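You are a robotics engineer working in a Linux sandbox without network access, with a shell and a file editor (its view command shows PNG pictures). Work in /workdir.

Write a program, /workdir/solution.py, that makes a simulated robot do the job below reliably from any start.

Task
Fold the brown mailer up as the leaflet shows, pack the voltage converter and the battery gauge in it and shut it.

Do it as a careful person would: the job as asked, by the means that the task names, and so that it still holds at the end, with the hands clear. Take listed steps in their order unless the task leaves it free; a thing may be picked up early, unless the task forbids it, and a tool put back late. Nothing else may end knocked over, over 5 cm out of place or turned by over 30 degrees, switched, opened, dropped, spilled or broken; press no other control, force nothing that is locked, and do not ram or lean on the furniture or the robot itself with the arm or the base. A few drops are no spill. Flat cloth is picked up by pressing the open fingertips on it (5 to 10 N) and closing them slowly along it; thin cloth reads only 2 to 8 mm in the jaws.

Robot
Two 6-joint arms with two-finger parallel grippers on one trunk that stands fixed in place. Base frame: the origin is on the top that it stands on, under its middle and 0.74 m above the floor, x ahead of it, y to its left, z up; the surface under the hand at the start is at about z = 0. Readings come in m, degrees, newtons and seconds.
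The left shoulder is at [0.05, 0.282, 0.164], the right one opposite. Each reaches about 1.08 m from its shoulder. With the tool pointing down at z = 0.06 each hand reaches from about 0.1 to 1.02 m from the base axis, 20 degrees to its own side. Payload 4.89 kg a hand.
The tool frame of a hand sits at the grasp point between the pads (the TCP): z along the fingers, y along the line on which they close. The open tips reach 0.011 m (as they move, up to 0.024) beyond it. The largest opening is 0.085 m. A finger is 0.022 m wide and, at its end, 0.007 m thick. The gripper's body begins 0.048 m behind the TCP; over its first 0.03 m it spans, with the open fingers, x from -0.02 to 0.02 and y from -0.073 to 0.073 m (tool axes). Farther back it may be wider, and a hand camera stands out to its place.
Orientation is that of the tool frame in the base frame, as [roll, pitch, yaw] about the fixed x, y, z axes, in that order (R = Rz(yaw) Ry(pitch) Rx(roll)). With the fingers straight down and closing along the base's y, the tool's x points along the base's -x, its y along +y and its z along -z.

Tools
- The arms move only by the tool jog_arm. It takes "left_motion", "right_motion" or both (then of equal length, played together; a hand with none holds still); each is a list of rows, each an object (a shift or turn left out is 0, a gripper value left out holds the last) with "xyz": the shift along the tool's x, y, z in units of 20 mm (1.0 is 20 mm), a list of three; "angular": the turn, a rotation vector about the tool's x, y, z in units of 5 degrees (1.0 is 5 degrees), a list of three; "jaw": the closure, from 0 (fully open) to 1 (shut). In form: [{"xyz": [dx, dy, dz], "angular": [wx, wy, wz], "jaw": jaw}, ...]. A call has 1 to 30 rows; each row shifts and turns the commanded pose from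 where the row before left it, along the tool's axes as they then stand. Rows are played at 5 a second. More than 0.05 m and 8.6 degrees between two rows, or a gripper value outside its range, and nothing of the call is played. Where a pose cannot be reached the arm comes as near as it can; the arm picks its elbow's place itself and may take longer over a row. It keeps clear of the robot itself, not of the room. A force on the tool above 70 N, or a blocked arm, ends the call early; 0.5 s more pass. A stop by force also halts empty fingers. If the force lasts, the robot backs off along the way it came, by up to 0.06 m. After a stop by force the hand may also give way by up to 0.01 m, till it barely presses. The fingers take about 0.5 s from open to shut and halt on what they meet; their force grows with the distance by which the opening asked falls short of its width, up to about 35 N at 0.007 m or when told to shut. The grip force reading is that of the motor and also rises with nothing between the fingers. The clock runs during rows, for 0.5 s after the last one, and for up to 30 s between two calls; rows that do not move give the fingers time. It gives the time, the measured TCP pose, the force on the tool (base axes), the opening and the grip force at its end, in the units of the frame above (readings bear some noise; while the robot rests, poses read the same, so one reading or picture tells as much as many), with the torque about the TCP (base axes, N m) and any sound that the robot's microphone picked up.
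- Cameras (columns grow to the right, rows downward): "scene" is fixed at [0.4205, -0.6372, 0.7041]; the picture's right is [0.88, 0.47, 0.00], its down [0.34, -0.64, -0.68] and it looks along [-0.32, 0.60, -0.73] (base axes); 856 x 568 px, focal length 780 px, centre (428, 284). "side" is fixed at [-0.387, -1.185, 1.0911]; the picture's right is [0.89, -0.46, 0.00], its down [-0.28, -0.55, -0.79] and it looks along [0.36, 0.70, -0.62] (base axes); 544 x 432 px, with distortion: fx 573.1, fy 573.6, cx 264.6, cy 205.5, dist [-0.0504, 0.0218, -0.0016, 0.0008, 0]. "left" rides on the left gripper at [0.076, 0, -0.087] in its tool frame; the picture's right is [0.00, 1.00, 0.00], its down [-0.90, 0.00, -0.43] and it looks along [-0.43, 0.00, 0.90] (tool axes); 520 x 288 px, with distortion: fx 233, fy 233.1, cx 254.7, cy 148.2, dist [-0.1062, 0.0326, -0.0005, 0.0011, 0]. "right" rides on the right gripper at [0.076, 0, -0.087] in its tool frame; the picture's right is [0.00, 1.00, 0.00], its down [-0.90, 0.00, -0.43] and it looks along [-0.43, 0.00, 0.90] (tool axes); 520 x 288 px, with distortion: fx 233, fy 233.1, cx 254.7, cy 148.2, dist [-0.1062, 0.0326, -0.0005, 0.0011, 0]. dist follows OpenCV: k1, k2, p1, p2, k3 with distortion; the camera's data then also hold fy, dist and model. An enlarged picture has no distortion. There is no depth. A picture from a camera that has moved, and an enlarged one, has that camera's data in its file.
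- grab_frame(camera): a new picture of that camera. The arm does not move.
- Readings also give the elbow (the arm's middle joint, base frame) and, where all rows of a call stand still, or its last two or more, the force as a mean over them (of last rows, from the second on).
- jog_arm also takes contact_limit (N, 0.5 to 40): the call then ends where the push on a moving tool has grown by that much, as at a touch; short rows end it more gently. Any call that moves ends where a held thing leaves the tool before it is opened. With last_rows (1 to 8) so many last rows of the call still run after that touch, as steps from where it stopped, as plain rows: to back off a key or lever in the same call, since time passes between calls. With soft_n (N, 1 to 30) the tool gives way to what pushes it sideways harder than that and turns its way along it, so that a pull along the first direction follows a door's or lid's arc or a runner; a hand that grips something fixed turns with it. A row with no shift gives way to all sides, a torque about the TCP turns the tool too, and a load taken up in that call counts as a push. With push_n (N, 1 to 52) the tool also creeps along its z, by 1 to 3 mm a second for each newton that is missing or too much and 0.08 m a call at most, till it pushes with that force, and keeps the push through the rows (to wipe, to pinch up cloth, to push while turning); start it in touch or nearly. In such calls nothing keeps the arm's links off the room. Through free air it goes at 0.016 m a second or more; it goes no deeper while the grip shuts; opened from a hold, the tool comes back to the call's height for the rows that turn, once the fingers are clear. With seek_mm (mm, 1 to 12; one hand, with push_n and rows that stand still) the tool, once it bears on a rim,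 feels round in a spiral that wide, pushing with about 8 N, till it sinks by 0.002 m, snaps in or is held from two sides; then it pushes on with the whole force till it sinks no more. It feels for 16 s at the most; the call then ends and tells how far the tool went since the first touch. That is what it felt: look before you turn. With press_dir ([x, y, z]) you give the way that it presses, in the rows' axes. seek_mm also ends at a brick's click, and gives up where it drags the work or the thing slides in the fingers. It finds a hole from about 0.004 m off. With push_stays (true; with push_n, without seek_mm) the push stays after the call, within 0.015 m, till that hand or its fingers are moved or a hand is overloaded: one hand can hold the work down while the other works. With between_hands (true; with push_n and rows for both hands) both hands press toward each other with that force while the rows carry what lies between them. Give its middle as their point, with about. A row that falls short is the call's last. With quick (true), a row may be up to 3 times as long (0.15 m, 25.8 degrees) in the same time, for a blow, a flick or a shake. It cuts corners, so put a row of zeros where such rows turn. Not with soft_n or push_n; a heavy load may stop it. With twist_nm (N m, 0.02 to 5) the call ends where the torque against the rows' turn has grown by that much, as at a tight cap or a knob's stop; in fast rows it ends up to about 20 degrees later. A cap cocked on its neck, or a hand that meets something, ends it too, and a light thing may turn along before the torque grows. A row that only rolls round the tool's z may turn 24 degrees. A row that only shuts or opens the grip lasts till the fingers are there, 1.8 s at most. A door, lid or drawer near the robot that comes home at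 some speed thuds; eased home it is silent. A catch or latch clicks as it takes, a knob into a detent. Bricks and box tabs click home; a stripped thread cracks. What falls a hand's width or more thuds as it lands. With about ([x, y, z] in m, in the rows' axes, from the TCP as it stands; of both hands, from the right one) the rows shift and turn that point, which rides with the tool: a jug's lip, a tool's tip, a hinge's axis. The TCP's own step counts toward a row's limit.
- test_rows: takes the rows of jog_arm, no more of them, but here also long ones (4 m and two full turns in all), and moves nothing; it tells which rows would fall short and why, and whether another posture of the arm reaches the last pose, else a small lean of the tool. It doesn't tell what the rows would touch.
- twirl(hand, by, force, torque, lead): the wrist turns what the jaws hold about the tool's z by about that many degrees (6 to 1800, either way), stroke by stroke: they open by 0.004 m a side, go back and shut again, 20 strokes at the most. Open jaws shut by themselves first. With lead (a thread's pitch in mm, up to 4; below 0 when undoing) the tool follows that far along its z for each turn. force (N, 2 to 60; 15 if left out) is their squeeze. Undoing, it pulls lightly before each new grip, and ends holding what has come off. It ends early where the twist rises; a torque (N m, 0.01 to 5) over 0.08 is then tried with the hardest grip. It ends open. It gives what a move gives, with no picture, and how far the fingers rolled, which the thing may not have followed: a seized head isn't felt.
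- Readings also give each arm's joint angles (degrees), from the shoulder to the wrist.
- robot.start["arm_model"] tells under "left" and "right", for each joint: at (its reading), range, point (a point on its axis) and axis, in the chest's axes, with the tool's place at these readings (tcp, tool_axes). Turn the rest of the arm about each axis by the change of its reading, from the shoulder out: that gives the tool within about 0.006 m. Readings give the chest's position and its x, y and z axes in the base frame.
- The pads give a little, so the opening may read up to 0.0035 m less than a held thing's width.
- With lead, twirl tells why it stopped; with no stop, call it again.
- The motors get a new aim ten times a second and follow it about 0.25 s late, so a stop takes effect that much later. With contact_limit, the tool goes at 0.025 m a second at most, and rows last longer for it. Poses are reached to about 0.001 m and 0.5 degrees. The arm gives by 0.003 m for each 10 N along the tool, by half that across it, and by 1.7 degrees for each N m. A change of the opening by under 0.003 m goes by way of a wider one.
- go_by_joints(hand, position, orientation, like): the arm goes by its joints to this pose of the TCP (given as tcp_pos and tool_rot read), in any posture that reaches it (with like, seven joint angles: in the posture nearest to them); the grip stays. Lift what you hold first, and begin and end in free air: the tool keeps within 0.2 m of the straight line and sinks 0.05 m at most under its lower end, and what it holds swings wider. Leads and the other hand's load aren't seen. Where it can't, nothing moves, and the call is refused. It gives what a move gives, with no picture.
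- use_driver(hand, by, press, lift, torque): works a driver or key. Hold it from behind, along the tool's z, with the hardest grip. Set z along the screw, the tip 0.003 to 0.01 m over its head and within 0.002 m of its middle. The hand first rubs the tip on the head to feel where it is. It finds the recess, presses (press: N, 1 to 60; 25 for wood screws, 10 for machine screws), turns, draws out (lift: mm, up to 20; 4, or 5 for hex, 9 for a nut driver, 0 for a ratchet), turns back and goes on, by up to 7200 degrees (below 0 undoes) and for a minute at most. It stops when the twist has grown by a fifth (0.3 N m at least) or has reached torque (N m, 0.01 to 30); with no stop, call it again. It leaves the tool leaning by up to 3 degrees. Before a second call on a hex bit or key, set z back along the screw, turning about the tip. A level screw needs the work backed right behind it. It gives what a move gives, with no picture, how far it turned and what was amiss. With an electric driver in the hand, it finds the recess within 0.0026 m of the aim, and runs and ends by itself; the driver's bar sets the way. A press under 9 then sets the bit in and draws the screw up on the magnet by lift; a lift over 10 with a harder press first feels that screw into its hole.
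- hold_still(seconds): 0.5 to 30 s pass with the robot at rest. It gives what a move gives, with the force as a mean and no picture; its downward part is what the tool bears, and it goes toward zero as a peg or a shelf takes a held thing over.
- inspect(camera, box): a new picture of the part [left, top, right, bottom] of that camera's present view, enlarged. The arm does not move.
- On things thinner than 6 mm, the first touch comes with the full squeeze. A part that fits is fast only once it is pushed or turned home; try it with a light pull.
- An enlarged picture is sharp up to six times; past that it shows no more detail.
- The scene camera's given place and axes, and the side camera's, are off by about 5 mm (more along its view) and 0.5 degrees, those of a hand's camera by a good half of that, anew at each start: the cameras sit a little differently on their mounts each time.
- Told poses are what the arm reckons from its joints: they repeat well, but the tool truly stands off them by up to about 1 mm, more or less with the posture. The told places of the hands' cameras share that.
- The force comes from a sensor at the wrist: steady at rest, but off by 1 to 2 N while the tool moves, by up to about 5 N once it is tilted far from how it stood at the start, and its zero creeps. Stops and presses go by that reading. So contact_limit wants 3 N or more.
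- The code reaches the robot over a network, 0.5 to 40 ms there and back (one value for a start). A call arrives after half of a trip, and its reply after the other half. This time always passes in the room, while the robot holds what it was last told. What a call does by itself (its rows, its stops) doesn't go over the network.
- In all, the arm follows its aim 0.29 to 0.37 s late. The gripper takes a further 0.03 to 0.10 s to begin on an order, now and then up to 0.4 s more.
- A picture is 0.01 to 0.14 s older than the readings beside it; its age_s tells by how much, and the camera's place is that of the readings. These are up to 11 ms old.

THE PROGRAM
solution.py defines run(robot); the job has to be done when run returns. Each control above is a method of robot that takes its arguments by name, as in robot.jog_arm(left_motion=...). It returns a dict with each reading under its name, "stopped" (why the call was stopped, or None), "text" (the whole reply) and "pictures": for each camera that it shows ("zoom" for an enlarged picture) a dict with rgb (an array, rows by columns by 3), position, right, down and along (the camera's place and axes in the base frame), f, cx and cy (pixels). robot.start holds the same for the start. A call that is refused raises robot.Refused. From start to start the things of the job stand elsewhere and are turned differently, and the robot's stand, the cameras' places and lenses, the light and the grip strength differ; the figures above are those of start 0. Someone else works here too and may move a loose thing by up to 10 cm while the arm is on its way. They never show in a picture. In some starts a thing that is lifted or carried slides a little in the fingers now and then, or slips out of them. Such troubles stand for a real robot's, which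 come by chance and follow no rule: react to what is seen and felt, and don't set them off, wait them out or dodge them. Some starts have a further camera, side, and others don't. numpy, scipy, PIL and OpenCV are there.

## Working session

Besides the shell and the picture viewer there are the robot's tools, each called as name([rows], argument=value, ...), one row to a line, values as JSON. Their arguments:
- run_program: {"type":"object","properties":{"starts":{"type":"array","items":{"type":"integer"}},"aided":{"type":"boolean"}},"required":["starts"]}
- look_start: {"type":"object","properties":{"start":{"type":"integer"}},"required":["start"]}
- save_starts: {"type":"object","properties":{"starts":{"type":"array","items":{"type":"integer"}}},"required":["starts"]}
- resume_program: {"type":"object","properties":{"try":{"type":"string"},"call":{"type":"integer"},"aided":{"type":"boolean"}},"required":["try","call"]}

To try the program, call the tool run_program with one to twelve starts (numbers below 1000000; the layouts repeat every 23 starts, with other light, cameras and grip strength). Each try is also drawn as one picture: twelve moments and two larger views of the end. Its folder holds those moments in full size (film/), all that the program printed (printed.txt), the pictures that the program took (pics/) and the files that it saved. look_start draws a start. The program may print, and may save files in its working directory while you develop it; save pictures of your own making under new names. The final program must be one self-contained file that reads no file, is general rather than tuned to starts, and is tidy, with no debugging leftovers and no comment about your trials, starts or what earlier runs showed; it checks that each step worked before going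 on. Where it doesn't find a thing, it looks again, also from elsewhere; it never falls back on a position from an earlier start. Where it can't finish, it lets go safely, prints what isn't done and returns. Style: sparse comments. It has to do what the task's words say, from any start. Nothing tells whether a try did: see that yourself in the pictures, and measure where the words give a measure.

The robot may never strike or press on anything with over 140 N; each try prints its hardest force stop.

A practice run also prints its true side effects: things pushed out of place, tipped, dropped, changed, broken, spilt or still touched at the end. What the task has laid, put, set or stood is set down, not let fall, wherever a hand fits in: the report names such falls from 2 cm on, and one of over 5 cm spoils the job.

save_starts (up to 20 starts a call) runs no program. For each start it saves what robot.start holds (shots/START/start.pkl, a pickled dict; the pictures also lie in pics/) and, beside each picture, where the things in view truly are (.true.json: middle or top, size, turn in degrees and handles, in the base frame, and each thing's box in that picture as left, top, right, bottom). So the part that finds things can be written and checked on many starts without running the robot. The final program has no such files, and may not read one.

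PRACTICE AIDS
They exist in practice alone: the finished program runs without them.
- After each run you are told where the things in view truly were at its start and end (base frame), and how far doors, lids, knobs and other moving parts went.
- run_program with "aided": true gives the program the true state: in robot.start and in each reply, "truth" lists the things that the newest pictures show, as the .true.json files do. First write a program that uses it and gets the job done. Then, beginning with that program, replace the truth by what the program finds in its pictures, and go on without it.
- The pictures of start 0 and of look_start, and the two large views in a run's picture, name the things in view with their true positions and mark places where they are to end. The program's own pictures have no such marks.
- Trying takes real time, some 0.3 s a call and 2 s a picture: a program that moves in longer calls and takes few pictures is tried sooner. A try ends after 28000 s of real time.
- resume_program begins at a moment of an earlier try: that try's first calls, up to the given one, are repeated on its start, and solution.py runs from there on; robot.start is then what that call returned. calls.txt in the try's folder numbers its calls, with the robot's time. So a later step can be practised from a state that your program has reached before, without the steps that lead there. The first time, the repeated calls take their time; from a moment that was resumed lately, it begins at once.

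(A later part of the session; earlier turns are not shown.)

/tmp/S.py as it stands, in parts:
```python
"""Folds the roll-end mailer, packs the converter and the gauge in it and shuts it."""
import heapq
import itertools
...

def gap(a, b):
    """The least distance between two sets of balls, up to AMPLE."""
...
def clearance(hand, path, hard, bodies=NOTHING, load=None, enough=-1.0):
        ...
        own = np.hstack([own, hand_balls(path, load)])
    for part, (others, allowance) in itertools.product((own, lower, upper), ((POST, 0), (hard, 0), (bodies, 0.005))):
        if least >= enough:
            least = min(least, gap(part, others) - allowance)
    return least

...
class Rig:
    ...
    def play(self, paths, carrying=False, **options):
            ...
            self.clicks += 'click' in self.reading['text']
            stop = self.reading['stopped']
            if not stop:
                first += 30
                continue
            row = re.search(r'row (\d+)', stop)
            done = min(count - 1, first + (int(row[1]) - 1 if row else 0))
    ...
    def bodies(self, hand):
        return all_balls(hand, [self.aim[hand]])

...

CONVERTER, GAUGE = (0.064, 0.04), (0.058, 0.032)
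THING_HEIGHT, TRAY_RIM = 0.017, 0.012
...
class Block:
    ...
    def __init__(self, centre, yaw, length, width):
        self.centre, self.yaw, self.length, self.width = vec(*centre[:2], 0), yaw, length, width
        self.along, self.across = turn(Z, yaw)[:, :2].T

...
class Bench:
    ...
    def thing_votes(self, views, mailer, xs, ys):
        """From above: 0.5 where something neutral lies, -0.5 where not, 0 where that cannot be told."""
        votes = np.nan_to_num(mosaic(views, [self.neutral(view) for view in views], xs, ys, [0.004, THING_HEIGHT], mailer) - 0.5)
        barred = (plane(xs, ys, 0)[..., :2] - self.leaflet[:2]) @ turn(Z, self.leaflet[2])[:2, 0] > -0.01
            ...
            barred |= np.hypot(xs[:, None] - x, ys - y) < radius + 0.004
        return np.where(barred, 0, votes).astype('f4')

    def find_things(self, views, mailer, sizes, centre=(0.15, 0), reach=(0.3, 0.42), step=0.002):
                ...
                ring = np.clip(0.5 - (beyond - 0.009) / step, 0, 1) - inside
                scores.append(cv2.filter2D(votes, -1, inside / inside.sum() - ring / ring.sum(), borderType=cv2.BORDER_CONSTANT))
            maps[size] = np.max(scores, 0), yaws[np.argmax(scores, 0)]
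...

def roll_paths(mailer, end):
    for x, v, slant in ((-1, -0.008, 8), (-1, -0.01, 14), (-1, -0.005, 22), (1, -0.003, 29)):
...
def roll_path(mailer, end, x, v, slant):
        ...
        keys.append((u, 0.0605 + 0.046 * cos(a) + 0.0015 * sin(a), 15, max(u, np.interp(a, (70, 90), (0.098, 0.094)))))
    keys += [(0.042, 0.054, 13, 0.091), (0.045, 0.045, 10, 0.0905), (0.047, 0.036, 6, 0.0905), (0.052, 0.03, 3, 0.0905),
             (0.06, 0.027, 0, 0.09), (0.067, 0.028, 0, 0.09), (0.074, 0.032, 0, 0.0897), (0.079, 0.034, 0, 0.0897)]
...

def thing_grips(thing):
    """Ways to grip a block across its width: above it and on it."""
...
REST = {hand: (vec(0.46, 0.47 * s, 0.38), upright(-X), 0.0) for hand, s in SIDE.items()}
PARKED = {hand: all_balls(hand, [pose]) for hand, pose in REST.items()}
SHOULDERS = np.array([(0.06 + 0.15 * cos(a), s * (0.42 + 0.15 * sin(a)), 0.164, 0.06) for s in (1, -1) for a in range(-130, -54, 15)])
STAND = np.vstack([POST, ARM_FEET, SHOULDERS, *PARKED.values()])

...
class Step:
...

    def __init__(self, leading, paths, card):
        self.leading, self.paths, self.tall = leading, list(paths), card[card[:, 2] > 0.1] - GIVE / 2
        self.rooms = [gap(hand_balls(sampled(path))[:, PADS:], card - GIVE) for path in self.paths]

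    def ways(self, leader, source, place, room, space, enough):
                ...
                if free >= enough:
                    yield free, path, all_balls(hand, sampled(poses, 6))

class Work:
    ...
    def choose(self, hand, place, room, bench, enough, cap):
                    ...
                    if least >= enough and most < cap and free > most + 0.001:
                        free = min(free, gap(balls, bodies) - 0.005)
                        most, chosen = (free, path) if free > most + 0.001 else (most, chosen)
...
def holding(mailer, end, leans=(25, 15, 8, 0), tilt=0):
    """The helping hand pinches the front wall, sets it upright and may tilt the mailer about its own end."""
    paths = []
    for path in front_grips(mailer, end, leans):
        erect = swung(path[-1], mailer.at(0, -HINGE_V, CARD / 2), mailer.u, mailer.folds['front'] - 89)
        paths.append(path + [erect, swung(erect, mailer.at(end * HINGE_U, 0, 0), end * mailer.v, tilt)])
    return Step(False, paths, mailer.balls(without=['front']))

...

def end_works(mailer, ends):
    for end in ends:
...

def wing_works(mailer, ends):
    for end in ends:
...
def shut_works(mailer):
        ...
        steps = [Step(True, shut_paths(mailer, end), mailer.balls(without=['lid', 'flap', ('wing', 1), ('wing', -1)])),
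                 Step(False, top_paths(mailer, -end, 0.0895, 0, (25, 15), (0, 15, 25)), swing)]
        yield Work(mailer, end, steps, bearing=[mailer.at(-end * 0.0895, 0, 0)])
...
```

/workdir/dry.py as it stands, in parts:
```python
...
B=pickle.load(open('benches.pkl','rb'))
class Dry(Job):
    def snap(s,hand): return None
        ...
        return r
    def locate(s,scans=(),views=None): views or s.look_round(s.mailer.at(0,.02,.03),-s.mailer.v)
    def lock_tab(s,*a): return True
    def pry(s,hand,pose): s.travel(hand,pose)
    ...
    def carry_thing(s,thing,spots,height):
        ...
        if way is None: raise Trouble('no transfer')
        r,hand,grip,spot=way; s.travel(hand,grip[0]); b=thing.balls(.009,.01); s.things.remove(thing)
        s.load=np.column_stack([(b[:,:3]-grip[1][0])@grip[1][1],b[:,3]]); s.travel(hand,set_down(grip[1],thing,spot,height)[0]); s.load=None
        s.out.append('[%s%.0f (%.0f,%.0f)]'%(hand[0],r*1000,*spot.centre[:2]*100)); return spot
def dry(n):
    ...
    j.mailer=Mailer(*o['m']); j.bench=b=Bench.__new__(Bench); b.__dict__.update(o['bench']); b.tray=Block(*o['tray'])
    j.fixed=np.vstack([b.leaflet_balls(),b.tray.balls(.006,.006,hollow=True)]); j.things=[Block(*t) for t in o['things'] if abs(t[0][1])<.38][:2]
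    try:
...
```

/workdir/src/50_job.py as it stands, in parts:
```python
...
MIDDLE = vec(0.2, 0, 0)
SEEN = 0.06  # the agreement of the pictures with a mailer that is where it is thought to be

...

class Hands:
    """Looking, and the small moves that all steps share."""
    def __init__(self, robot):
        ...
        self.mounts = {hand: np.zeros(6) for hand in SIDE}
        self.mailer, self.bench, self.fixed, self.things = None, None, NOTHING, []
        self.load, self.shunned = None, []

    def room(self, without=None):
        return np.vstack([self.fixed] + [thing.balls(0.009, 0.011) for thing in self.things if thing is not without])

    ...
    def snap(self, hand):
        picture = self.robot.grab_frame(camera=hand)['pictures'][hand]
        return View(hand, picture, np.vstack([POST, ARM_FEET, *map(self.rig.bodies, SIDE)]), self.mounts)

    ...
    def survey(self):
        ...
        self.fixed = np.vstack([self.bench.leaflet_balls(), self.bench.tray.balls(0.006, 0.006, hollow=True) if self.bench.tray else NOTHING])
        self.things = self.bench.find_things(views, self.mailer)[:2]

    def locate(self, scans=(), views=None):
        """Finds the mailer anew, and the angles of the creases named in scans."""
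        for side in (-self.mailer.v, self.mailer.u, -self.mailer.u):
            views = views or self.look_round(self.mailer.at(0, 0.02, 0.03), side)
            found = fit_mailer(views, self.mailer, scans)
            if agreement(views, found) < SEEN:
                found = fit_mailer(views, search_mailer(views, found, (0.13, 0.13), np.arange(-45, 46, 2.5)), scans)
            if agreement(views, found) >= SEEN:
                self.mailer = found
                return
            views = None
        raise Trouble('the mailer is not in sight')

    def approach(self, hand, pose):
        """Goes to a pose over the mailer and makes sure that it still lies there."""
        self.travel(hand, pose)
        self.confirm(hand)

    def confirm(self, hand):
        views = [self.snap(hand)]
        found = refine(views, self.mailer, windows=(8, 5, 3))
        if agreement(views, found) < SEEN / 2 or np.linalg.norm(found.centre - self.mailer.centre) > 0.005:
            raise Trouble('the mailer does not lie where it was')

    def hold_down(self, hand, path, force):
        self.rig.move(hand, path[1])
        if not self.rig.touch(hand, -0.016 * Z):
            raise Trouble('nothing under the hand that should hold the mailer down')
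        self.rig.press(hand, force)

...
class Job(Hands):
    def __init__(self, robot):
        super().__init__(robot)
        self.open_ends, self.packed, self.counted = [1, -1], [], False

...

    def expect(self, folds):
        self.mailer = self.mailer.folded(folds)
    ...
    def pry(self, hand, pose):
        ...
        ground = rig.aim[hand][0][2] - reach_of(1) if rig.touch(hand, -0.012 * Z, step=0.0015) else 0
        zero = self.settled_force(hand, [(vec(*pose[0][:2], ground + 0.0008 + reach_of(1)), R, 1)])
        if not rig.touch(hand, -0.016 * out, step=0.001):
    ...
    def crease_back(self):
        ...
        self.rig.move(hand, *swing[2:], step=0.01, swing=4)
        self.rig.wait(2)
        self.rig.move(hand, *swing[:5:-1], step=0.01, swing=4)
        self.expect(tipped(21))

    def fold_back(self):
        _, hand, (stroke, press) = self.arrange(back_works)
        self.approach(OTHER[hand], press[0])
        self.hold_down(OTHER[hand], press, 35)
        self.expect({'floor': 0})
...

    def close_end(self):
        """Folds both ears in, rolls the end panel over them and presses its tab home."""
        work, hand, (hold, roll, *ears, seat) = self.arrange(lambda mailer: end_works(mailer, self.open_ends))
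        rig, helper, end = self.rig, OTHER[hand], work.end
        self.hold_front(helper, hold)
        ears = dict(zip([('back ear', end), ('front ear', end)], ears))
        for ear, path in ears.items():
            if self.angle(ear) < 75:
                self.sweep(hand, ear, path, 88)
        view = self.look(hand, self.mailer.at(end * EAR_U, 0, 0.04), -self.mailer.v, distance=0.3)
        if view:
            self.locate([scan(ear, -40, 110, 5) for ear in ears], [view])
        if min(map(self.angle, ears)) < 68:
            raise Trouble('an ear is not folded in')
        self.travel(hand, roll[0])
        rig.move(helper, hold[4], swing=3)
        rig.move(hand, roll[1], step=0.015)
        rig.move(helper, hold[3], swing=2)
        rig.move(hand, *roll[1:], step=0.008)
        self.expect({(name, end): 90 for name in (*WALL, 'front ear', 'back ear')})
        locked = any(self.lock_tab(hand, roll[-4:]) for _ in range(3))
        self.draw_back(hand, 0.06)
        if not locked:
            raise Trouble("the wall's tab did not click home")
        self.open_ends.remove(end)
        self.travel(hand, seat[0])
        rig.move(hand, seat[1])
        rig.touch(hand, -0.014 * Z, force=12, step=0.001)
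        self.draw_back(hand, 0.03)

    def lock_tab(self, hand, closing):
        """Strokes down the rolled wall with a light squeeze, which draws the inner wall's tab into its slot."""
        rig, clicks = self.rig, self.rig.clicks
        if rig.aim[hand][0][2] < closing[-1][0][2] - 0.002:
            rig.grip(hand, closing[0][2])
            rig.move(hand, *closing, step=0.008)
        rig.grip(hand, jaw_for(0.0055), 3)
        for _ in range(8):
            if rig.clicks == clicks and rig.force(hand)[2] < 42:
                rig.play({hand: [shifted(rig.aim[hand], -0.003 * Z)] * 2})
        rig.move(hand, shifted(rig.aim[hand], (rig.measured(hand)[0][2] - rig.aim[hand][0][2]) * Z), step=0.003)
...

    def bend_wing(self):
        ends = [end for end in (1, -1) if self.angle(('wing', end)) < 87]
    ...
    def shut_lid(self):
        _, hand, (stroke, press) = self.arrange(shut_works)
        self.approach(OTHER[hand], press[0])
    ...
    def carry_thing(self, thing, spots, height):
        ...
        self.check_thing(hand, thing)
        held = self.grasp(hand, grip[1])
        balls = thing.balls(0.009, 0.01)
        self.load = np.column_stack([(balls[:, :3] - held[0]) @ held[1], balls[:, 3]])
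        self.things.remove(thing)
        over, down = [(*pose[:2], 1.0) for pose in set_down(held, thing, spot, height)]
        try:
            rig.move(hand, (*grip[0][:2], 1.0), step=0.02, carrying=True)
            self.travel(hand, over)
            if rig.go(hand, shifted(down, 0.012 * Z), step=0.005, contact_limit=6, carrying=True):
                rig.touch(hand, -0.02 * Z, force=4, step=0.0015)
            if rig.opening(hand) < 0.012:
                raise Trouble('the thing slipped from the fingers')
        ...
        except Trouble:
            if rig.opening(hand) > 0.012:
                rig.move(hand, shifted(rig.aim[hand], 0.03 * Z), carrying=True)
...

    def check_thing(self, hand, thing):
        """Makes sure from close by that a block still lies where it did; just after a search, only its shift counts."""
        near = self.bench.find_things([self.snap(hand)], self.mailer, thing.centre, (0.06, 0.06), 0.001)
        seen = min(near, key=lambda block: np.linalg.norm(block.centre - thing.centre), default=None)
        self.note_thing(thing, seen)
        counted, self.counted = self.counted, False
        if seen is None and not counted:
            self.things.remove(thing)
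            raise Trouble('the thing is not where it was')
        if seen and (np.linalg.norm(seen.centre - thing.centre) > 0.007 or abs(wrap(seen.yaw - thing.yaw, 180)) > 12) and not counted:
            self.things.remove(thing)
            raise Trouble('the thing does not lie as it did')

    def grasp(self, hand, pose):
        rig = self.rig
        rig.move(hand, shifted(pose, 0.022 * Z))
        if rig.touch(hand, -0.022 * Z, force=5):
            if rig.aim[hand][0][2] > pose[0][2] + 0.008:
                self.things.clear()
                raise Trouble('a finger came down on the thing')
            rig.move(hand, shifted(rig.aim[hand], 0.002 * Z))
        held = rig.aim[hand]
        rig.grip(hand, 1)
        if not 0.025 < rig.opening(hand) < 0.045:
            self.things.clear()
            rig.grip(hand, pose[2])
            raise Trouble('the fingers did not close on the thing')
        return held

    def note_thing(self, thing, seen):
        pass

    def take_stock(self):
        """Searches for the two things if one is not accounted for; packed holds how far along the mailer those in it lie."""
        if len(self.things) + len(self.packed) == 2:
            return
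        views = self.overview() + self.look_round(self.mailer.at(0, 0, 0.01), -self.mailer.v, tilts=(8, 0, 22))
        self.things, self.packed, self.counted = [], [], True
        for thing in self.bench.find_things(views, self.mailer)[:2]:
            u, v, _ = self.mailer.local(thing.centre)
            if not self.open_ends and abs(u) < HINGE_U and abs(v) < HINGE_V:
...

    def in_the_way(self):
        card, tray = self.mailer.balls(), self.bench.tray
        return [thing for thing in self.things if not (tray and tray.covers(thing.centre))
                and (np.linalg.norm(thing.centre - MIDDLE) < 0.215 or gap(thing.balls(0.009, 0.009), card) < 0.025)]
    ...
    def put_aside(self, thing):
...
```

```bash
cd /workdir; python3 - <<'EOF'
from ed import *
# arm-arm
sub(G,'''def gap(a, b):''','''def bulk(hand, path):
    """The arm as the robot reckons it when it keeps its arms apart: stouter, and with open fingers."""
    upper, lower, _ = arm_balls(hand, path)
    parts = hand_balls(path), hand_balls([(p, R, 0) for p, R, _ in path])[:, :16], lower[:, 11:], lower[:, :11], upper
    return np.hstack([part + vec(0, 0, 0, more) for part, more in zip(parts, (0.002, -0.005, 0.004, 0.01, 0.032))]).reshape(-1, 4)


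def gap(a, b):''')
sub(G,'''    for part, (others, allowance) in itertools.product((own, lower, upper), ((POST, 0), (hard, 0), (bodies, 0.005))):
        if least >= enough:
            least = min(least, gap(part, others) - allowance)
    return least''','''    for part, others in itertools.product((own, lower, upper), (POST, hard)):
        if least >= enough:
            least = min(least, gap(part, others))
    if least >= enough and len(bodies):
        least = min(least, gap(bulk(hand, path), bodies), gap(own, bodies))
    return least''')
sub(RIG,"        return all_balls(hand, [self.aim[hand]])","        return bulk(hand, [self.aim[hand]])")
sub(RIG,"""            stop = self.reading['stopped']
""","""            stop = self.reading['stopped']
            if not stop and 'out of reach' in self.reading['text']:
                if any(np.linalg.norm(self.measured(h)[0] - self.aim[h][0]) > 0.008 for h in part):
                    raise Cramped('a hand cannot reach its place')
""")
sub(P,"PARKED = {hand: all_balls(hand, [pose]) for hand, pose in REST.items()}","PARKED = {hand: bulk(hand, [pose]) for hand, pose in REST.items()}")
sub(P,"STAND = np.vstack([POST, ARM_FEET, SHOULDERS, *PARKED.values()])","STAND = np.vstack([POST, ARM_FEET, SHOULDERS, *(all_balls(hand, [pose]) for hand, pose in REST.items())])")
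sub(P,"yield free, path, all_balls(hand, sampled(poses, 6))","yield free, path, bulk(hand, sampled(poses, 6))")
sub(P,"free = min(free, gap(balls, bodies) - 0.005)","free = min(free, gap(balls, bodies))")
sub(J,"np.vstack([POST, ARM_FEET, *map(self.rig.bodies, SIDE)]), self.mounts)","np.vstack([POST, ARM_FEET, *(all_balls(h, [self.rig.aim[h]]) for h in SIDE)]), self.mounts)")
# tilt
sub(P,'''        paths.append(path + [erect, swung(erect, mailer.at(end * HINGE_U, 0, 0), end * mailer.v, tilt)])
    return Step(False, paths, mailer.balls(without=['front']))''','''        paths.append(path + [erect, swung(erect, pivot, end * mailer.v, tilt)])
    tilted = np.column_stack([(card[:, :3] - pivot) @ turn(end * mailer.v, tilt).T + pivot, card[:, 3]])
    return Step(False, paths, card, tilted)''')
sub(P,'''    paths = []
    for path in front_grips(mailer, end, leans):''','''    paths, pivot, card = [], mailer.at(end * HINGE_U, 0, 0), mailer.balls(without=['front'])
    for path in front_grips(mailer, end, leans):''')
sub(P,'''    def __init__(self, leading, paths, card):
        self.leading, self.paths, self.tall = leading, list(paths), card[card[:, 2] > 0.1] - GIVE / 2
''','''    def __init__(self, leading, paths, card, moved=NOTHING):
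        self.leading, self.paths = leading, list(paths)
        self.tall = np.vstack([card[card[:, 2] > 0.1] - GIVE / 2, moved[moved[:, 2] > 0.2]])
''')
cut(P,"def end_works(","def wing_works",'''def loose_ears(mailer, end):
    return [(name, end) for name in ('back ear', 'front ear') if mailer.folds[name, end] < 75]


def end_works(mailer, ends):
    for end in ends:
        ears, wall = [('back ear', end), ('front ear', end)], [(name, end) for name in WALL]
        erect, sweeps = mailer.folded({'front': 89, 'back': min(91, mailer.folds['back'])}), []
        for ear in loose_ears(mailer, end):
            sweeps.append(Step(True, sweep_paths(erect, ear, 160 if ear[0] == 'back ear' else 150), erect.balls(without=[ear])))
            erect = erect.folded({ear: 90})
        rolled = erect.folded(dict.fromkeys(wall, 90))
        steps = [holding(mailer, -end, (15, 25, 8, 0), 12 * (mailer.folds['outer', end] < 8)),
                 Step(True, roll_paths(erect, end), erect.balls(without=ears + wall)), *sweeps,
                 Step(True, nudge_paths(erect, end), erect.balls(without=[('wing', end)])),
                 Step(True, top_paths(rolled, end, 0.0815, -0.005, (0, 10), (10, 20)), rolled.balls())]
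        yield Work(mailer, end, steps, moving(mailer, ('outer', end), (15, 45, 70, 90)), [mailer.at(-end * HINGE_U, 0, 0), mailer.at(end * 0.06, 0, 0)])


''')
sub(P,'''                 Step(False, top_paths(mailer, -end, 0.0895, 0, (25, 15), (0, 15, 25)), swing)]''','''                 Step(False, top_paths(mailer, -end, 0.0895, 0, (25, 15), (0, 15, 25)), swing),
                 Step(True, square_paths(mailer, end), mailer.folded({'lid': 90, 'flap': 90}).balls())]''')
sub(S,"def roll_paths(mailer, end):",'''def nudge_paths(mailer, end):
    """Ways to push the back wall upright by its wing."""
    for path in sweep_paths(mailer.folded({'back': 80}), ('wing', end), 0):
        yield [path[0], path[1], shifted(path[1], -0.056 * mailer.v), path[1], path[0]]


def roll_paths(mailer, end):''')
sub(S,'''    keys += [(0.042, 0.054, 13, 0.091),''','''    if mailer.folds['top', end] + mailer.folds['inner', end] > 55:
        # A panel that has sprung back from a roll is taken between the open fingers.
        keys = [(0.097, 0.139, 35, 0.166), (0.063, 0.089, 35, 0.132), (0.022, 0.092, 35, 0.091), (0.032, 0.074, 24, 0.091)]
    keys += [(0.042, 0.054, 13, 0.091),''')
sub(S,"def thing_grips(thing):",'''def square_paths(mailer, end):
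    """Ways to push the front wall of the shut mailer upright."""
    for lean, x in itertools.product((12, 0, 25), (end * mailer.u, -end * mailer.u, mailer.v, -mailer.v)):
        yield [tip_at(mailer.at(0.025 * end, -HINGE_V - away, 0.042), upright(x, lean, -mailer.v), mailer.v) for away in (0.03, 0.014, -0.004)]


def thing_grips(thing):''')
sub(ROOM,"CONVERTER, GAUGE = (0.064, 0.04), (0.058, 0.032)","SIZES = (0.064, 0.04), (0.058, 0.032)  # of the converter and the gauge")
sub(ROOM,"np.nan_to_num(mosaic(views, [self.neutral(view) for view in views], xs, ys, [0.004, THING_HEIGHT], mailer) - 0.5)","np.nan_to_num(mosaic(views, [self.neutral(view) for view in views], xs, ys, [0.004, THING_HEIGHT], mailer), nan=0.25)")
sub(ROOM,"0.5 where something neutral lies, -0.5 where not, 0 where that cannot be told","1 where something neutral lies, 0 where not, and little where that cannot be told")
sub(ROOM,"np.where(barred, 0, votes)","np.where(barred, 0.25, votes)")
sub(ROOM,"ring / ring.sum(), borderType=cv2.BORDER_CONSTANT)","ring / ring.sum(), borderType=cv2.BORDER_REPLICATE)")
sub(ROOM,"        self.along, self.across = turn(Z, yaw)[:, :2].T","        self.size, (self.along, self.across) = (length, width), turn(Z, yaw)[:, :2].T")

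# job
sub(J,"SEEN = 0.06  # the agreement of the pictures with a mailer that is where it is thought to be","SEEN = 0.13  # the least agreement of the pictures with a mailer that is where it is thought to be\nSTANDS_OUT = 0.4  # the least contrast of a thing with what is round it")
sub(J,"None, None, NOTHING, []\n        self.load, self.shunned = None, []","None, None, NOTHING, {}\n        self.load, self.shunned, self.doubted = None, [], None")
sub(J,"for thing in self.things if thing is not without","for thing in self.things.values() if thing is not without")
sub(J,"        self.things = self.bench.find_things(views, self.mailer)[:2]","        self.things = {thing.size: thing for score, thing in self.bench.find_things(views, self.mailer, SIZES) if score > STANDS_OUT}")
cut(J,"    def locate(self","    def approach(",'''    def locate(self, scans=(), views=None):
        """Finds the mailer anew, and the angles of the creases named in scans."""
        for side in (-self.mailer.v, -self.mailer.v, self.mailer.u, -self.mailer.u, self.mailer.v):
            views = views or self.look_round(self.mailer.at(0, 0.02, 0.03), side)
            if views:
                found = find_mailer(views, self.mailer, scans)
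                if agreement(views, found) < SEEN + 0.03:
                    found = find_mailer(views, found, scans, swing=180)
                if agreement(views, found) >= SEEN:
                    before, self.mailer = self.mailer, found
                    if found.near(before, 0.015, 10):
                        return views
            views = None
        raise Trouble('the mailer is not in sight')

''')
cut(J,"    def confirm(self","    def hold_down(",'''    def confirm(self, hand):
        if self.doubted and self.doubted.near(self.mailer, 0.004, 2):
            self.doubted = None
            return
        views = [self.snap(hand)]
        found = find_mailer(views, self.mailer)
        if agreement(views, found) < 0.6 * SEEN or not found.near(self.mailer, 0.006, 4):
            self.doubted = self.mailer
            raise Trouble('the mailer does not lie where it was')

''')
sub(J,"self.open_ends, self.packed, self.counted = [1, -1], [], False","self.packed, self.counted = {}, False")
sub(J,"    def expect(self, folds):",'''    def open_ends(self):
        return [end for end in (1, -1) if self.angle(('outer', end)) < 80]

    def expect(self, folds):''')
sub(J,"        zero = self.settled_force(hand, [(vec(*pose[0][:2]","        if rig.force(OTHER[hand])[2] < 20:\n            rig.press(OTHER[hand], 32)\n        zero = self.settled_force(hand, [(vec(*pose[0][:2]")
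cut(J,"    def close_end(self):","    def bend_wing(",'''    def close_end(self):
        """Folds both ears in, rolls the end panel over them and presses its tab home."""
        work, hand, (hold, roll, *sweeps, nudge, seat) = self.arrange(lambda mailer: end_works(mailer, self.open_ends()))
        rig, helper, end = self.rig, OTHER[hand], work.end
        ears = loose_ears(self.mailer, end)
        self.hold_front(helper, hold)
        for ear, path in zip(ears, sweeps):
            self.sweep(hand, ear, path, 88)
        # A back wall that leans outward would lift its ear into the way of the rolled wall.
        self.travel(hand, nudge[0])
        rig.move(hand, *nudge[1:], step=0.008)
        self.expect({'back': 88})
        view = ears and self.look(hand, self.mailer.at(end * EAR_U, 0, 0.04), -self.mailer.v, distance=0.3)
        if view:
            self.mailer = fit_mailer([view], self.mailer, [scan(ear, -40, 110, 5) for ear in ears])
        if any(self.angle(ear) < 68 for ear in ears):
            raise Trouble('an ear is not folded in')
        self.travel(hand, roll[0])
        clicks = rig.clicks
        rig.move(helper, hold[4], swing=3)
        rig.move(hand, roll[1], step=0.015)
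        rig.move(helper, hold[3], swing=2)
        rig.move(hand, *roll[1:], step=0.008)
        self.expect(walls(end, 51, 35, 71))
        locked = any(self.lock_tab(hand, roll[-4:], clicks) for _ in range(2))
        self.draw_back(hand, 0.06)
        if not locked:
            raise Trouble("the wall's tab did not click home")
        self.expect({**walls(end, 90, 85, 95), ('front ear', end): 90, ('back ear', end): 90})
        self.travel(hand, seat[0])
        rig.move(hand, seat[1])
        rig.touch(hand, -0.014 * Z, force=12, step=0.001)
        self.draw_back(hand, 0.03)

    def lock_tab(self, hand, closing, clicks):
        """Strokes down the rolled wall with a light squeeze, which draws the inner wall's tab into its slot."""
        rig = self.rig
        if rig.aim[hand][0][2] < closing[-1][0][2] - 0.002:
            rig.grip(hand, closing[0][2])
            rig.move(hand, *closing, step=0.008)
        rig.grip(hand, jaw_for(0.0055), 3)
        for _ in range(8):
            if rig.clicks == clicks and rig.force(hand)[2] < 42:
                rig.play({hand: [shifted(rig.aim[hand], -0.003 * Z)] * 2})
        rig.move(hand, shifted(rig.aim[hand], (rig.measured(hand)[0][2] - rig.aim[hand][0][2]) * Z), step=0.003)
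        return rig.clicks > clicks

    def end_scans(self):
        scans = []
        for end in self.open_ends():
            curls = itertools.product(range(0, 61, 10), ((0, 0), (15, 25), (35, 71)))
            scans.append([walls(end, outer, *curl) for outer, curl in curls] + [walls(end, 90, 85, 95)])
            scans += [scan((name, end), -40, 110, 5) for name in ('front ear', 'back ear')]
        return scans

''')
sub(J,"class Hands:",'''def walls(end, *angles):
    return {(name, end): angle for name, angle in zip(WALL, angles)}


class Hands:''')
sub(J,"_, hand, (stroke, press) = self.arrange(shut_works)","_, hand, (stroke, press, square) = self.arrange(shut_works)")
sub(J,'''        self.rig.wait(2)
        self.draw_back(hand)

    def transfers''','''        self.rig.wait(2)
        self.draw_back(hand)
        self.travel(hand, square[0])
        self.rig.move(hand, square[1])
        self.rig.touch(hand, square[2][0] - square[1][0], force=5, step=0.0015)
        self.rig.move(hand, square[0])

    def transfers''')
sub(J,"        self.things.remove(thing)\n        over, down","        del self.things[thing.size]\n        over, down")
sub(J,"""            self.travel(hand, over)
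""","""            self.travel(hand, over)
            if self.in_mailer(spot):
                self.confirm(hand)
""")
sub(J,"""            if rig.opening(hand) < 0.012:""","""            if rig.opening(hand) < 0.01:""")
sub(J,"""            if rig.opening(hand) > 0.012:""","""            if rig.opening(hand) > 0.01:""")
cut(J,"    def check_thing(","    def in_the_way(",'''    def check_thing(self, hand, thing):
        """Makes sure from close by that a block still lies where it did, unless it has only just been found."""
        counted, self.counted = self.counted, False
        (score, seen), = self.bench.find_things([self.snap(hand)], self.mailer, [thing.size], thing.centre, (0.06, 0.06), 0.001)
        self.note_thing(thing, seen, score)
        shift = abs((seen.centre - thing.centre) @ turn(Z, thing.yaw))
        if not counted and (score < STANDS_OUT or shift[0] > 0.01 or shift[1] > 0.005 or abs(wrap(seen.yaw - thing.yaw, 180)) > 12):
            del self.things[thing.size]
            raise Trouble('a thing does not lie where it was')

    def grasp(self, hand, thing, pose):
        rig = self.rig
        del self.things[thing.size]
        rig.move(hand, shifted(pose, 0.022 * Z), step=0.005, contact_limit=10)
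        if rig.touch(hand, -0.022 * Z, force=5):
            if rig.aim[hand][0][2] > pose[0][2] + 0.008:
                rig.move(hand, shifted(pose, 0.06 * Z))
                raise Trouble('a finger came down on the thing')
            rig.move(hand, shifted(rig.aim[hand], 0.002 * Z))
        held = rig.aim[hand]
        rig.grip(hand, 1)
        if not 0.012 < rig.opening(hand) < 0.045:
            rig.grip(hand, pose[2])
            rig.move(hand, shifted(pose, 0.06 * Z))
            raise Trouble('the fingers did not close on the thing')
        return held

    def note_thing(self, thing, seen, score):
        pass

    def in_mailer(self, thing):
        u, v, _ = self.mailer.local(thing.centre)
        return not self.open_ends() and abs(u) < HINGE_U and abs(v) < HINGE_V

    def take_stock(self):
        """Searches for the things that are not accounted for; packed holds how far along the mailer those in it lie."""
        def near():
            return self.locate(views=self.look_round(self.mailer.at(0, 0, 0.01), -self.mailer.v, tilts=(8, 0, 22)))

        views = []
        for search in (near, self.overview):
            if len(self.things) + len(self.packed) == 2:
                return
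            views += search()
            for score, thing in self.bench.find_things(views, self.mailer, SIZES):
                if score > STANDS_OUT and thing.size not in (*self.things, *self.packed):
                    if self.in_mailer(thing):
                        self.packed[thing.size] = self.mailer.local(thing.centre)[0]
                    elif search is not near:
                        self.things[thing.size], self.counted = thing, True
        if len(self.things) + len(self.packed) < 2:
            raise Trouble('the converter or the gauge is not in sight')

''')
sub(J,"        del self.things[thing.size]\n        over, down","        over, down")
sub(J,"held = self.grasp(hand, grip[1])","held = self.grasp(hand, thing, grip[1])")
sub(J,"return [thing for thing in self.things if not (tray","return [thing for thing in self.things.values() if not (tray")
sub(J,"        self.things.append(self.carry_thing(thing, spots[:40], 0.04))","        self.things[thing.size] = self.carry_thing(thing, spots[:40], 0.04)")
sub(J,"thing, ends = self.things[0], [-np.copysign(1, u) for u in self.packed] or [1, -1]","thing, ends = self.things[max(self.things)], [-np.copysign(1, u) for u in self.packed.values()] or [1, -1]")
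sub(J,"""        slot = self.carry_thing(thing, slots(self.mailer, thing, ends), 0.08)
        self.packed.append(self.mailer.local(slot.centre)[0])
""","""        self.carry_thing(thing, slots(self.mailer, thing, ends), 0.08)
""")
s=open('src/50_job.py').read(); s=s[:s.index("    def steps(self):")]+'''    def steps(self):
        """In order: what is to be done, how, whether it is done, and the creases to read afterwards."""
        wings = ('wing', 1), ('wing', -1)
        backs = [tipped(angle) for angle in np.arange(0, 40, 1.5)] + [{'back': angle, 'floor': 0} for angle in np.arange(26, 106, 2)]
        return [('clearing the work place', self.clear_place, lambda: len(self.things) == 2 and not self.in_the_way(), None),
                ('folding the front wall', self.fold_front, lambda: self.angle('front') > 62, lambda: [scan('front', 0, 100, 4)]),
                ('creasing the back wall', self.crease_back, lambda: self.angle('back') > 10, lambda: [backs]),
                ('folding the back wall', self.fold_back, lambda: self.angle('back') > 82, lambda: [backs, scan('front', 55, 92, 3)]),
                ('rolling the ends', self.close_end, lambda: not self.open_ends(), self.end_scans),
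                ('packing', self.pack, lambda: len(self.packed) == 2, None),
                ('bending the wings', self.bend_wing, lambda: min(map(self.angle, wings)) > 86, lambda: [scan(wing, 0, 110, 4) for wing in wings]),
                ('bending the tuck flap', self.bend_flap, lambda: self.angle('flap') > 25, lambda: [scan('flap', -24, 70, 4)]),
                ('shutting the lid', self.shut_lid, lambda: self.angle('lid') > 80, lambda: [scan('lid', 0, 94, 2)])]

    def do(self, name, step, done, scans):
        self.shunned = []
        for _ in range(8):
            if done():
                return
            failed = False
            try:
                step()
            except Trouble as trouble:
                print(f'{name}: {trouble}')
                self.shunned += [self.mailer] * isinstance(trouble, Cramped)
                failed = True
            self.clear_off()
            if scans or failed:
                self.locate(scans() if scans else ())
        if not done():
            raise Trouble(f'{name} did not work')


def run(robot):
    job = Job(robot)
    steps = job.steps()
    try:
        job.survey()
        while steps:
            job.do(*steps[0])
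            del steps[0]
        print('The mailer is folded, packed and shut.')
    except (Trouble, robot.Refused) as trouble:
        print(f"Stopped, since {trouble}. Not done: {', '.join(step[0] for step in steps)}.")
        with contextlib.suppress(Trouble, robot.Refused):
            job.clear_off()
'''
open('src/50_job.py','w').write(s)
sub(G,"import heapq","import contextlib\nimport heapq")
EOF
cat > e.py <<'EOF'
import sys, traceback
HELP = False
_run = run
def fs(folds, ref=None, tol=0):
    return ' '.join('%s=%.0f' % (short(k), v) for k, v in folds.items() if (abs(v - ref[k]) > tol if ref else abs(v) > 1.5))
class Dev(Job):
    n = 0
    def log(s, *a): print('[%d] t=%.0f' % (s.robot.n, s.rig.reading['time']), *a, flush=True)
    def truth(s): return s.robot.mailer() if s.robot.box else None
    def err(s, m):
        t = s.truth()
        return (*(t.local(m.centre)[:2] * 1000), wrap(m.yaw - t.yaw)) if t else (0, 0, 0)
    def dump(s, tag, views, prior, **more):
        t = s.truth(); s.n += 1
        pickle.dump(dict(tag=tag, views=[(v.name, {**v.picture, 'rgb': cv2.imencode('.png', v.rgb)[1]}, v.aims) for v in views], mounts={k: v.copy() for k, v in s.mounts.items()},
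                         prior=prior and (*prior.centre[:2], prior.yaw, prior.folds), truth=t and (*t.centre[:2], t.yaw, t.folds), wood=s.bench and s.bench.wood, **more), open('d%02d_%s.pkl' % (s.n, tag), 'wb'))
    def snap(s, hand):
        v = Job.snap(s, hand); v.aims = dict(s.rig.aim); s.recent = (getattr(s, 'recent', []) + [v])[-8:]; return v
    def survey(s):
        Job.survey(s); b = s.bench
        s.dump('survey', s.recent, s.mailer, bench=dict(wood=b.wood, depth=b.depth, leaflet=b.leaflet), tray=b.tray and (b.tray.centre, b.tray.yaw, b.tray.length, b.tray.width), things=[(t.centre, t.yaw, t.length, t.width) for t in s.things.values()])
        s.log('survey err %.1f %.1f %.1f' % s.err(s.mailer), 'agree %.2f' % agreement(s.recent, s.mailer), 'leaf', np.round(b.leaflet, 2), b.depth, 'things', len(s.things))
    def locate(s, scans=(), views=None):
        prior = s.mailer
        try: views = Job.locate(s, scans, views)
        except Trouble as e:
            s.log('LOCATE FAILED'); s.dump('locate', s.recent, prior, scans=scans); raise
        s.dump('locate', views, prior, scans=scans)
        t = s.truth(); m = s.mailer
        if not t: s.log('  seen', m.centre[:2], '%.0f' % m.yaw, 'agree %.2f' % agreement(views, m), fs(m.folds, prior.folds, 2)); return views
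        e = s.err(m); bad = max(map(abs, e)) > 3; T = {k: v for k, v in t.folds.items() if isinstance(k, str) or k[0] not in WALL or k[1] in s.open_ends() or k[0] == 'outer'}
        s.log('  seen err %.1f %.1f %.1f' % e, 'BAD' * bool(bad), 'moved %.0f %.0f %.0f' % s.err(prior), 'agree %.2f' % agreement(views, m), '| true', fs(T, prior.folds, 5), '| est', fs({k: m.folds[k] for k in T}, T, 6))
        return views
    def confirm(s, hand):
        prior = s.mailer; n = s.robot.n
        try: Job.confirm(s, hand)
        finally:
            e = s.err(prior)
            if s.robot.n > n: s.dump('confirm', s.recent[-1:], prior)
            if max(map(abs, e)) > 4: s.log('  confirm: truly off %.1f %.1f %.1f' % e)
    def slide(s, place, hand, path):
        s.log('  slide', hand, place.centre[:2], place.yaw); Job.slide(s, place, hand, path)
    def arrange(s, f):
        t = time.process_time(); w, h, p = Job.arrange(s, f)
        s.log('  plan', h, w.end, 'room %.0f' % (1000 * w.choose(h, s.mailer, s.room(), s.bench, -1, .02)[0]), [[q is k for q in st.paths].index(True) for st, k in zip(w.steps, p)], 'cpu %.0f' % (time.process_time() - t)); return w, h, p
    def note_thing(s, thing, seen, score):
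        T = [t for t in s.robot.truth if t['name'] in ('voltage converter', 'battery gauge')]
        s.dump('thing', s.recent[-1:], s.mailer, thing=(thing.centre, thing.yaw, thing.length, thing.width), true=T)
        f = lambda b: b and T and min(((np.linalg.norm(b.centre[:2] - t['centre'][:2]).round(4), ((b.centre[:2] - t['centre'][:2]) @ turn(Z, t['yaw'])[:2, :2] * 1000).round().astype(int).tolist(), round(wrap(b.yaw - t['yaw'], 180))) for t in T))[1:]
        s.log('  thing', f(thing), 'close %.2f' % score, f(seen))
    def take_stock(s):
        n = s.robot.n
        try: Job.take_stock(s)
        finally:
            if s.robot.n > n:
                s.dump('stock', s.recent, s.mailer); s.log('  stock', [t.centre[:2].round(3).tolist() for t in s.things.values()], [round(u * 1000) for u in s.packed.values()])
    def do(s, name, step, done, scans):
        def logged():
            s.log(name); step()
        Job.do(s, name, logged, done, scans)
def run(robot):
    out = sys.stdout; sys.stdout = open('log.txt', 'w')
    robot = Spy(robot); job = Dev(robot)
    try:
        job.survey()
        for step in job.steps(): job.do(*step)
        msg = 'DONE'
    except Exception as e:
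        print(' < '.join('%s:%d' % (x.name, x.lineno) for x in traceback.extract_tb(e.__traceback__)[::-1][:5])); msg = 'FAIL %r' % e
    t = job.truth(); job.log(msg, t and fs(t.folds)); sys.stdout = out; print(msg)
EOF
python3 - <<'EOF'
s=open('/workdir/dry.py').read()
s=s.replace("def locate(s,scans=(),views=None): views or s.look_round(s.mailer.at(0,.02,.03),-s.mailer.v)","def locate(s,scans=(),views=None): views or s.look_round(s.mailer.at(0,.02,.03),-s.mailer.v)\n    def take_stock(s): pass")
s=s.replace("s.things.remove(thing)","del s.things[thing.size]")
s=s.replace("s.out.append('[%s%.0f","if s.in_mailer(spot): s.packed[thing.size]=s.mailer.local(spot.centre)[0]\n        s.out.append('[%s%.0f")
s=s.replace("j.things=[Block(*t) for t in o['things'] if abs(t[0][1])<.38][:2]","j.things={z:Block(L[n][k][:2],L[n][k][3],*z) for z,k in zip(SIZES,('voltage converter','battery gauge'))}")
s=s.replace("class Dry","L=pickle.load(open('layouts.pkl','rb'))\nfit_mailer=lambda v,m,s:m\nclass Dry").replace("if scans is not None","if scans")
open('/workdir/dry.py','w').write(s)
EOF
./mk.sh e0.py; cp solution.py /tmp/S.py; export OMP_NUM_THREADS=1; (timeout 570 python3 dry.py 0 2 3 5 6 8 > a.txt 2>&1 &  timeout 570 python3 dry.py 10 13 14 16 20 21 > b.txt 2>&1; wait); cat a.txt b.txt
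```

```text
Traceback (most recent call last):
  File "/workdir/dry.py", line 50, in <module>
    for n in map(int,sys.argv[1:]): dry(n)
                                    ~~~^^^
  File "/workdir/dry.py", line 44, in dry
    step(); j.clear_off()
    ~~~~^^
  File "<string>", line 1564, in close_end
  File "/workdir/dry.py", line 23, in arrange
    w,h,p=Job.arrange(s,f); r=w.choose(h,s.mailer,s.room(),s.bench,-1,.02)[0]
          ~~~~~~~~~~~^^^^^
  File "<string>", line 1442, in arrange
  File "<string>", line 1178, in end_works
  File "<string>", line 1064, in __init__
  File "<string>", line 944, in nudge_paths
  File "<string>", line 939, in sweep_paths
IndexError: list index out of range
Traceback (most recent call last):
  File "/workdir/dry.py", line 50, in <module>
    for n in map(int,sys.argv[1:]): dry(n)
                                    ~~~^^^
  File "/workdir/dry.py", line 44, in dry
    step(); j.clear_off()
    ~~~~^^
  File "<string>", line 1564, in close_end
  File "/workdir/dry.py", line 23, in arrange
    w,h,p=Job.arrange(s,f); r=w.choose(h,s.mailer,s.room(),s.bench,-1,.02)[0]
          ~~~~~~~~~~~^^^^^
  File "<string>", line 1442, in arrange
  File "<string>", line 1178, in end_works
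  File "<string>", line 1064, in __init__
  File "<string>", line 944, in nudge_paths
  File "<string>", line 939, in sweep_paths
IndexError: list index out of range
```

```bash
cd /workdir; ls; wc -l src/*.py; cat mk.sh
```

```text
a.txt
b.txt
benches.pkl
crop.py
dbg.py
dbg2.py
dev.py
draw.py
dry.py
e.py
e0.py
ed.py
fake.py
lay.py
lay2.py
layouts.pkl
lg.sh
mk.sh
mkbench.py
mont.py
mos.py
old
pics
runs
shots
solution.py
src
start0
t.py
t2.py
tr.py
tt.sh
tv.py
tw.py
tw.sh
v.png
v2.png
x.py
  289 src/10_geometry.py
  139 src/20_rig.py
  247 src/30_vision.py
  144 src/35_room.py
  223 src/40_strokes.py
  250 src/45_plan.py
  542 src/50_job.py
   71 src/dev.py
 1905 total
#!/bin/bash
cd /workdir
if [ -n "$1" ]; then cat src/[0-9]*.py src/dev.py "$1" > solution.py; else cat src/[0-9]*.py > solution.py; fi
python3 -c "import ast;ast.parse(open('/workdir/solution.py').read())"
```

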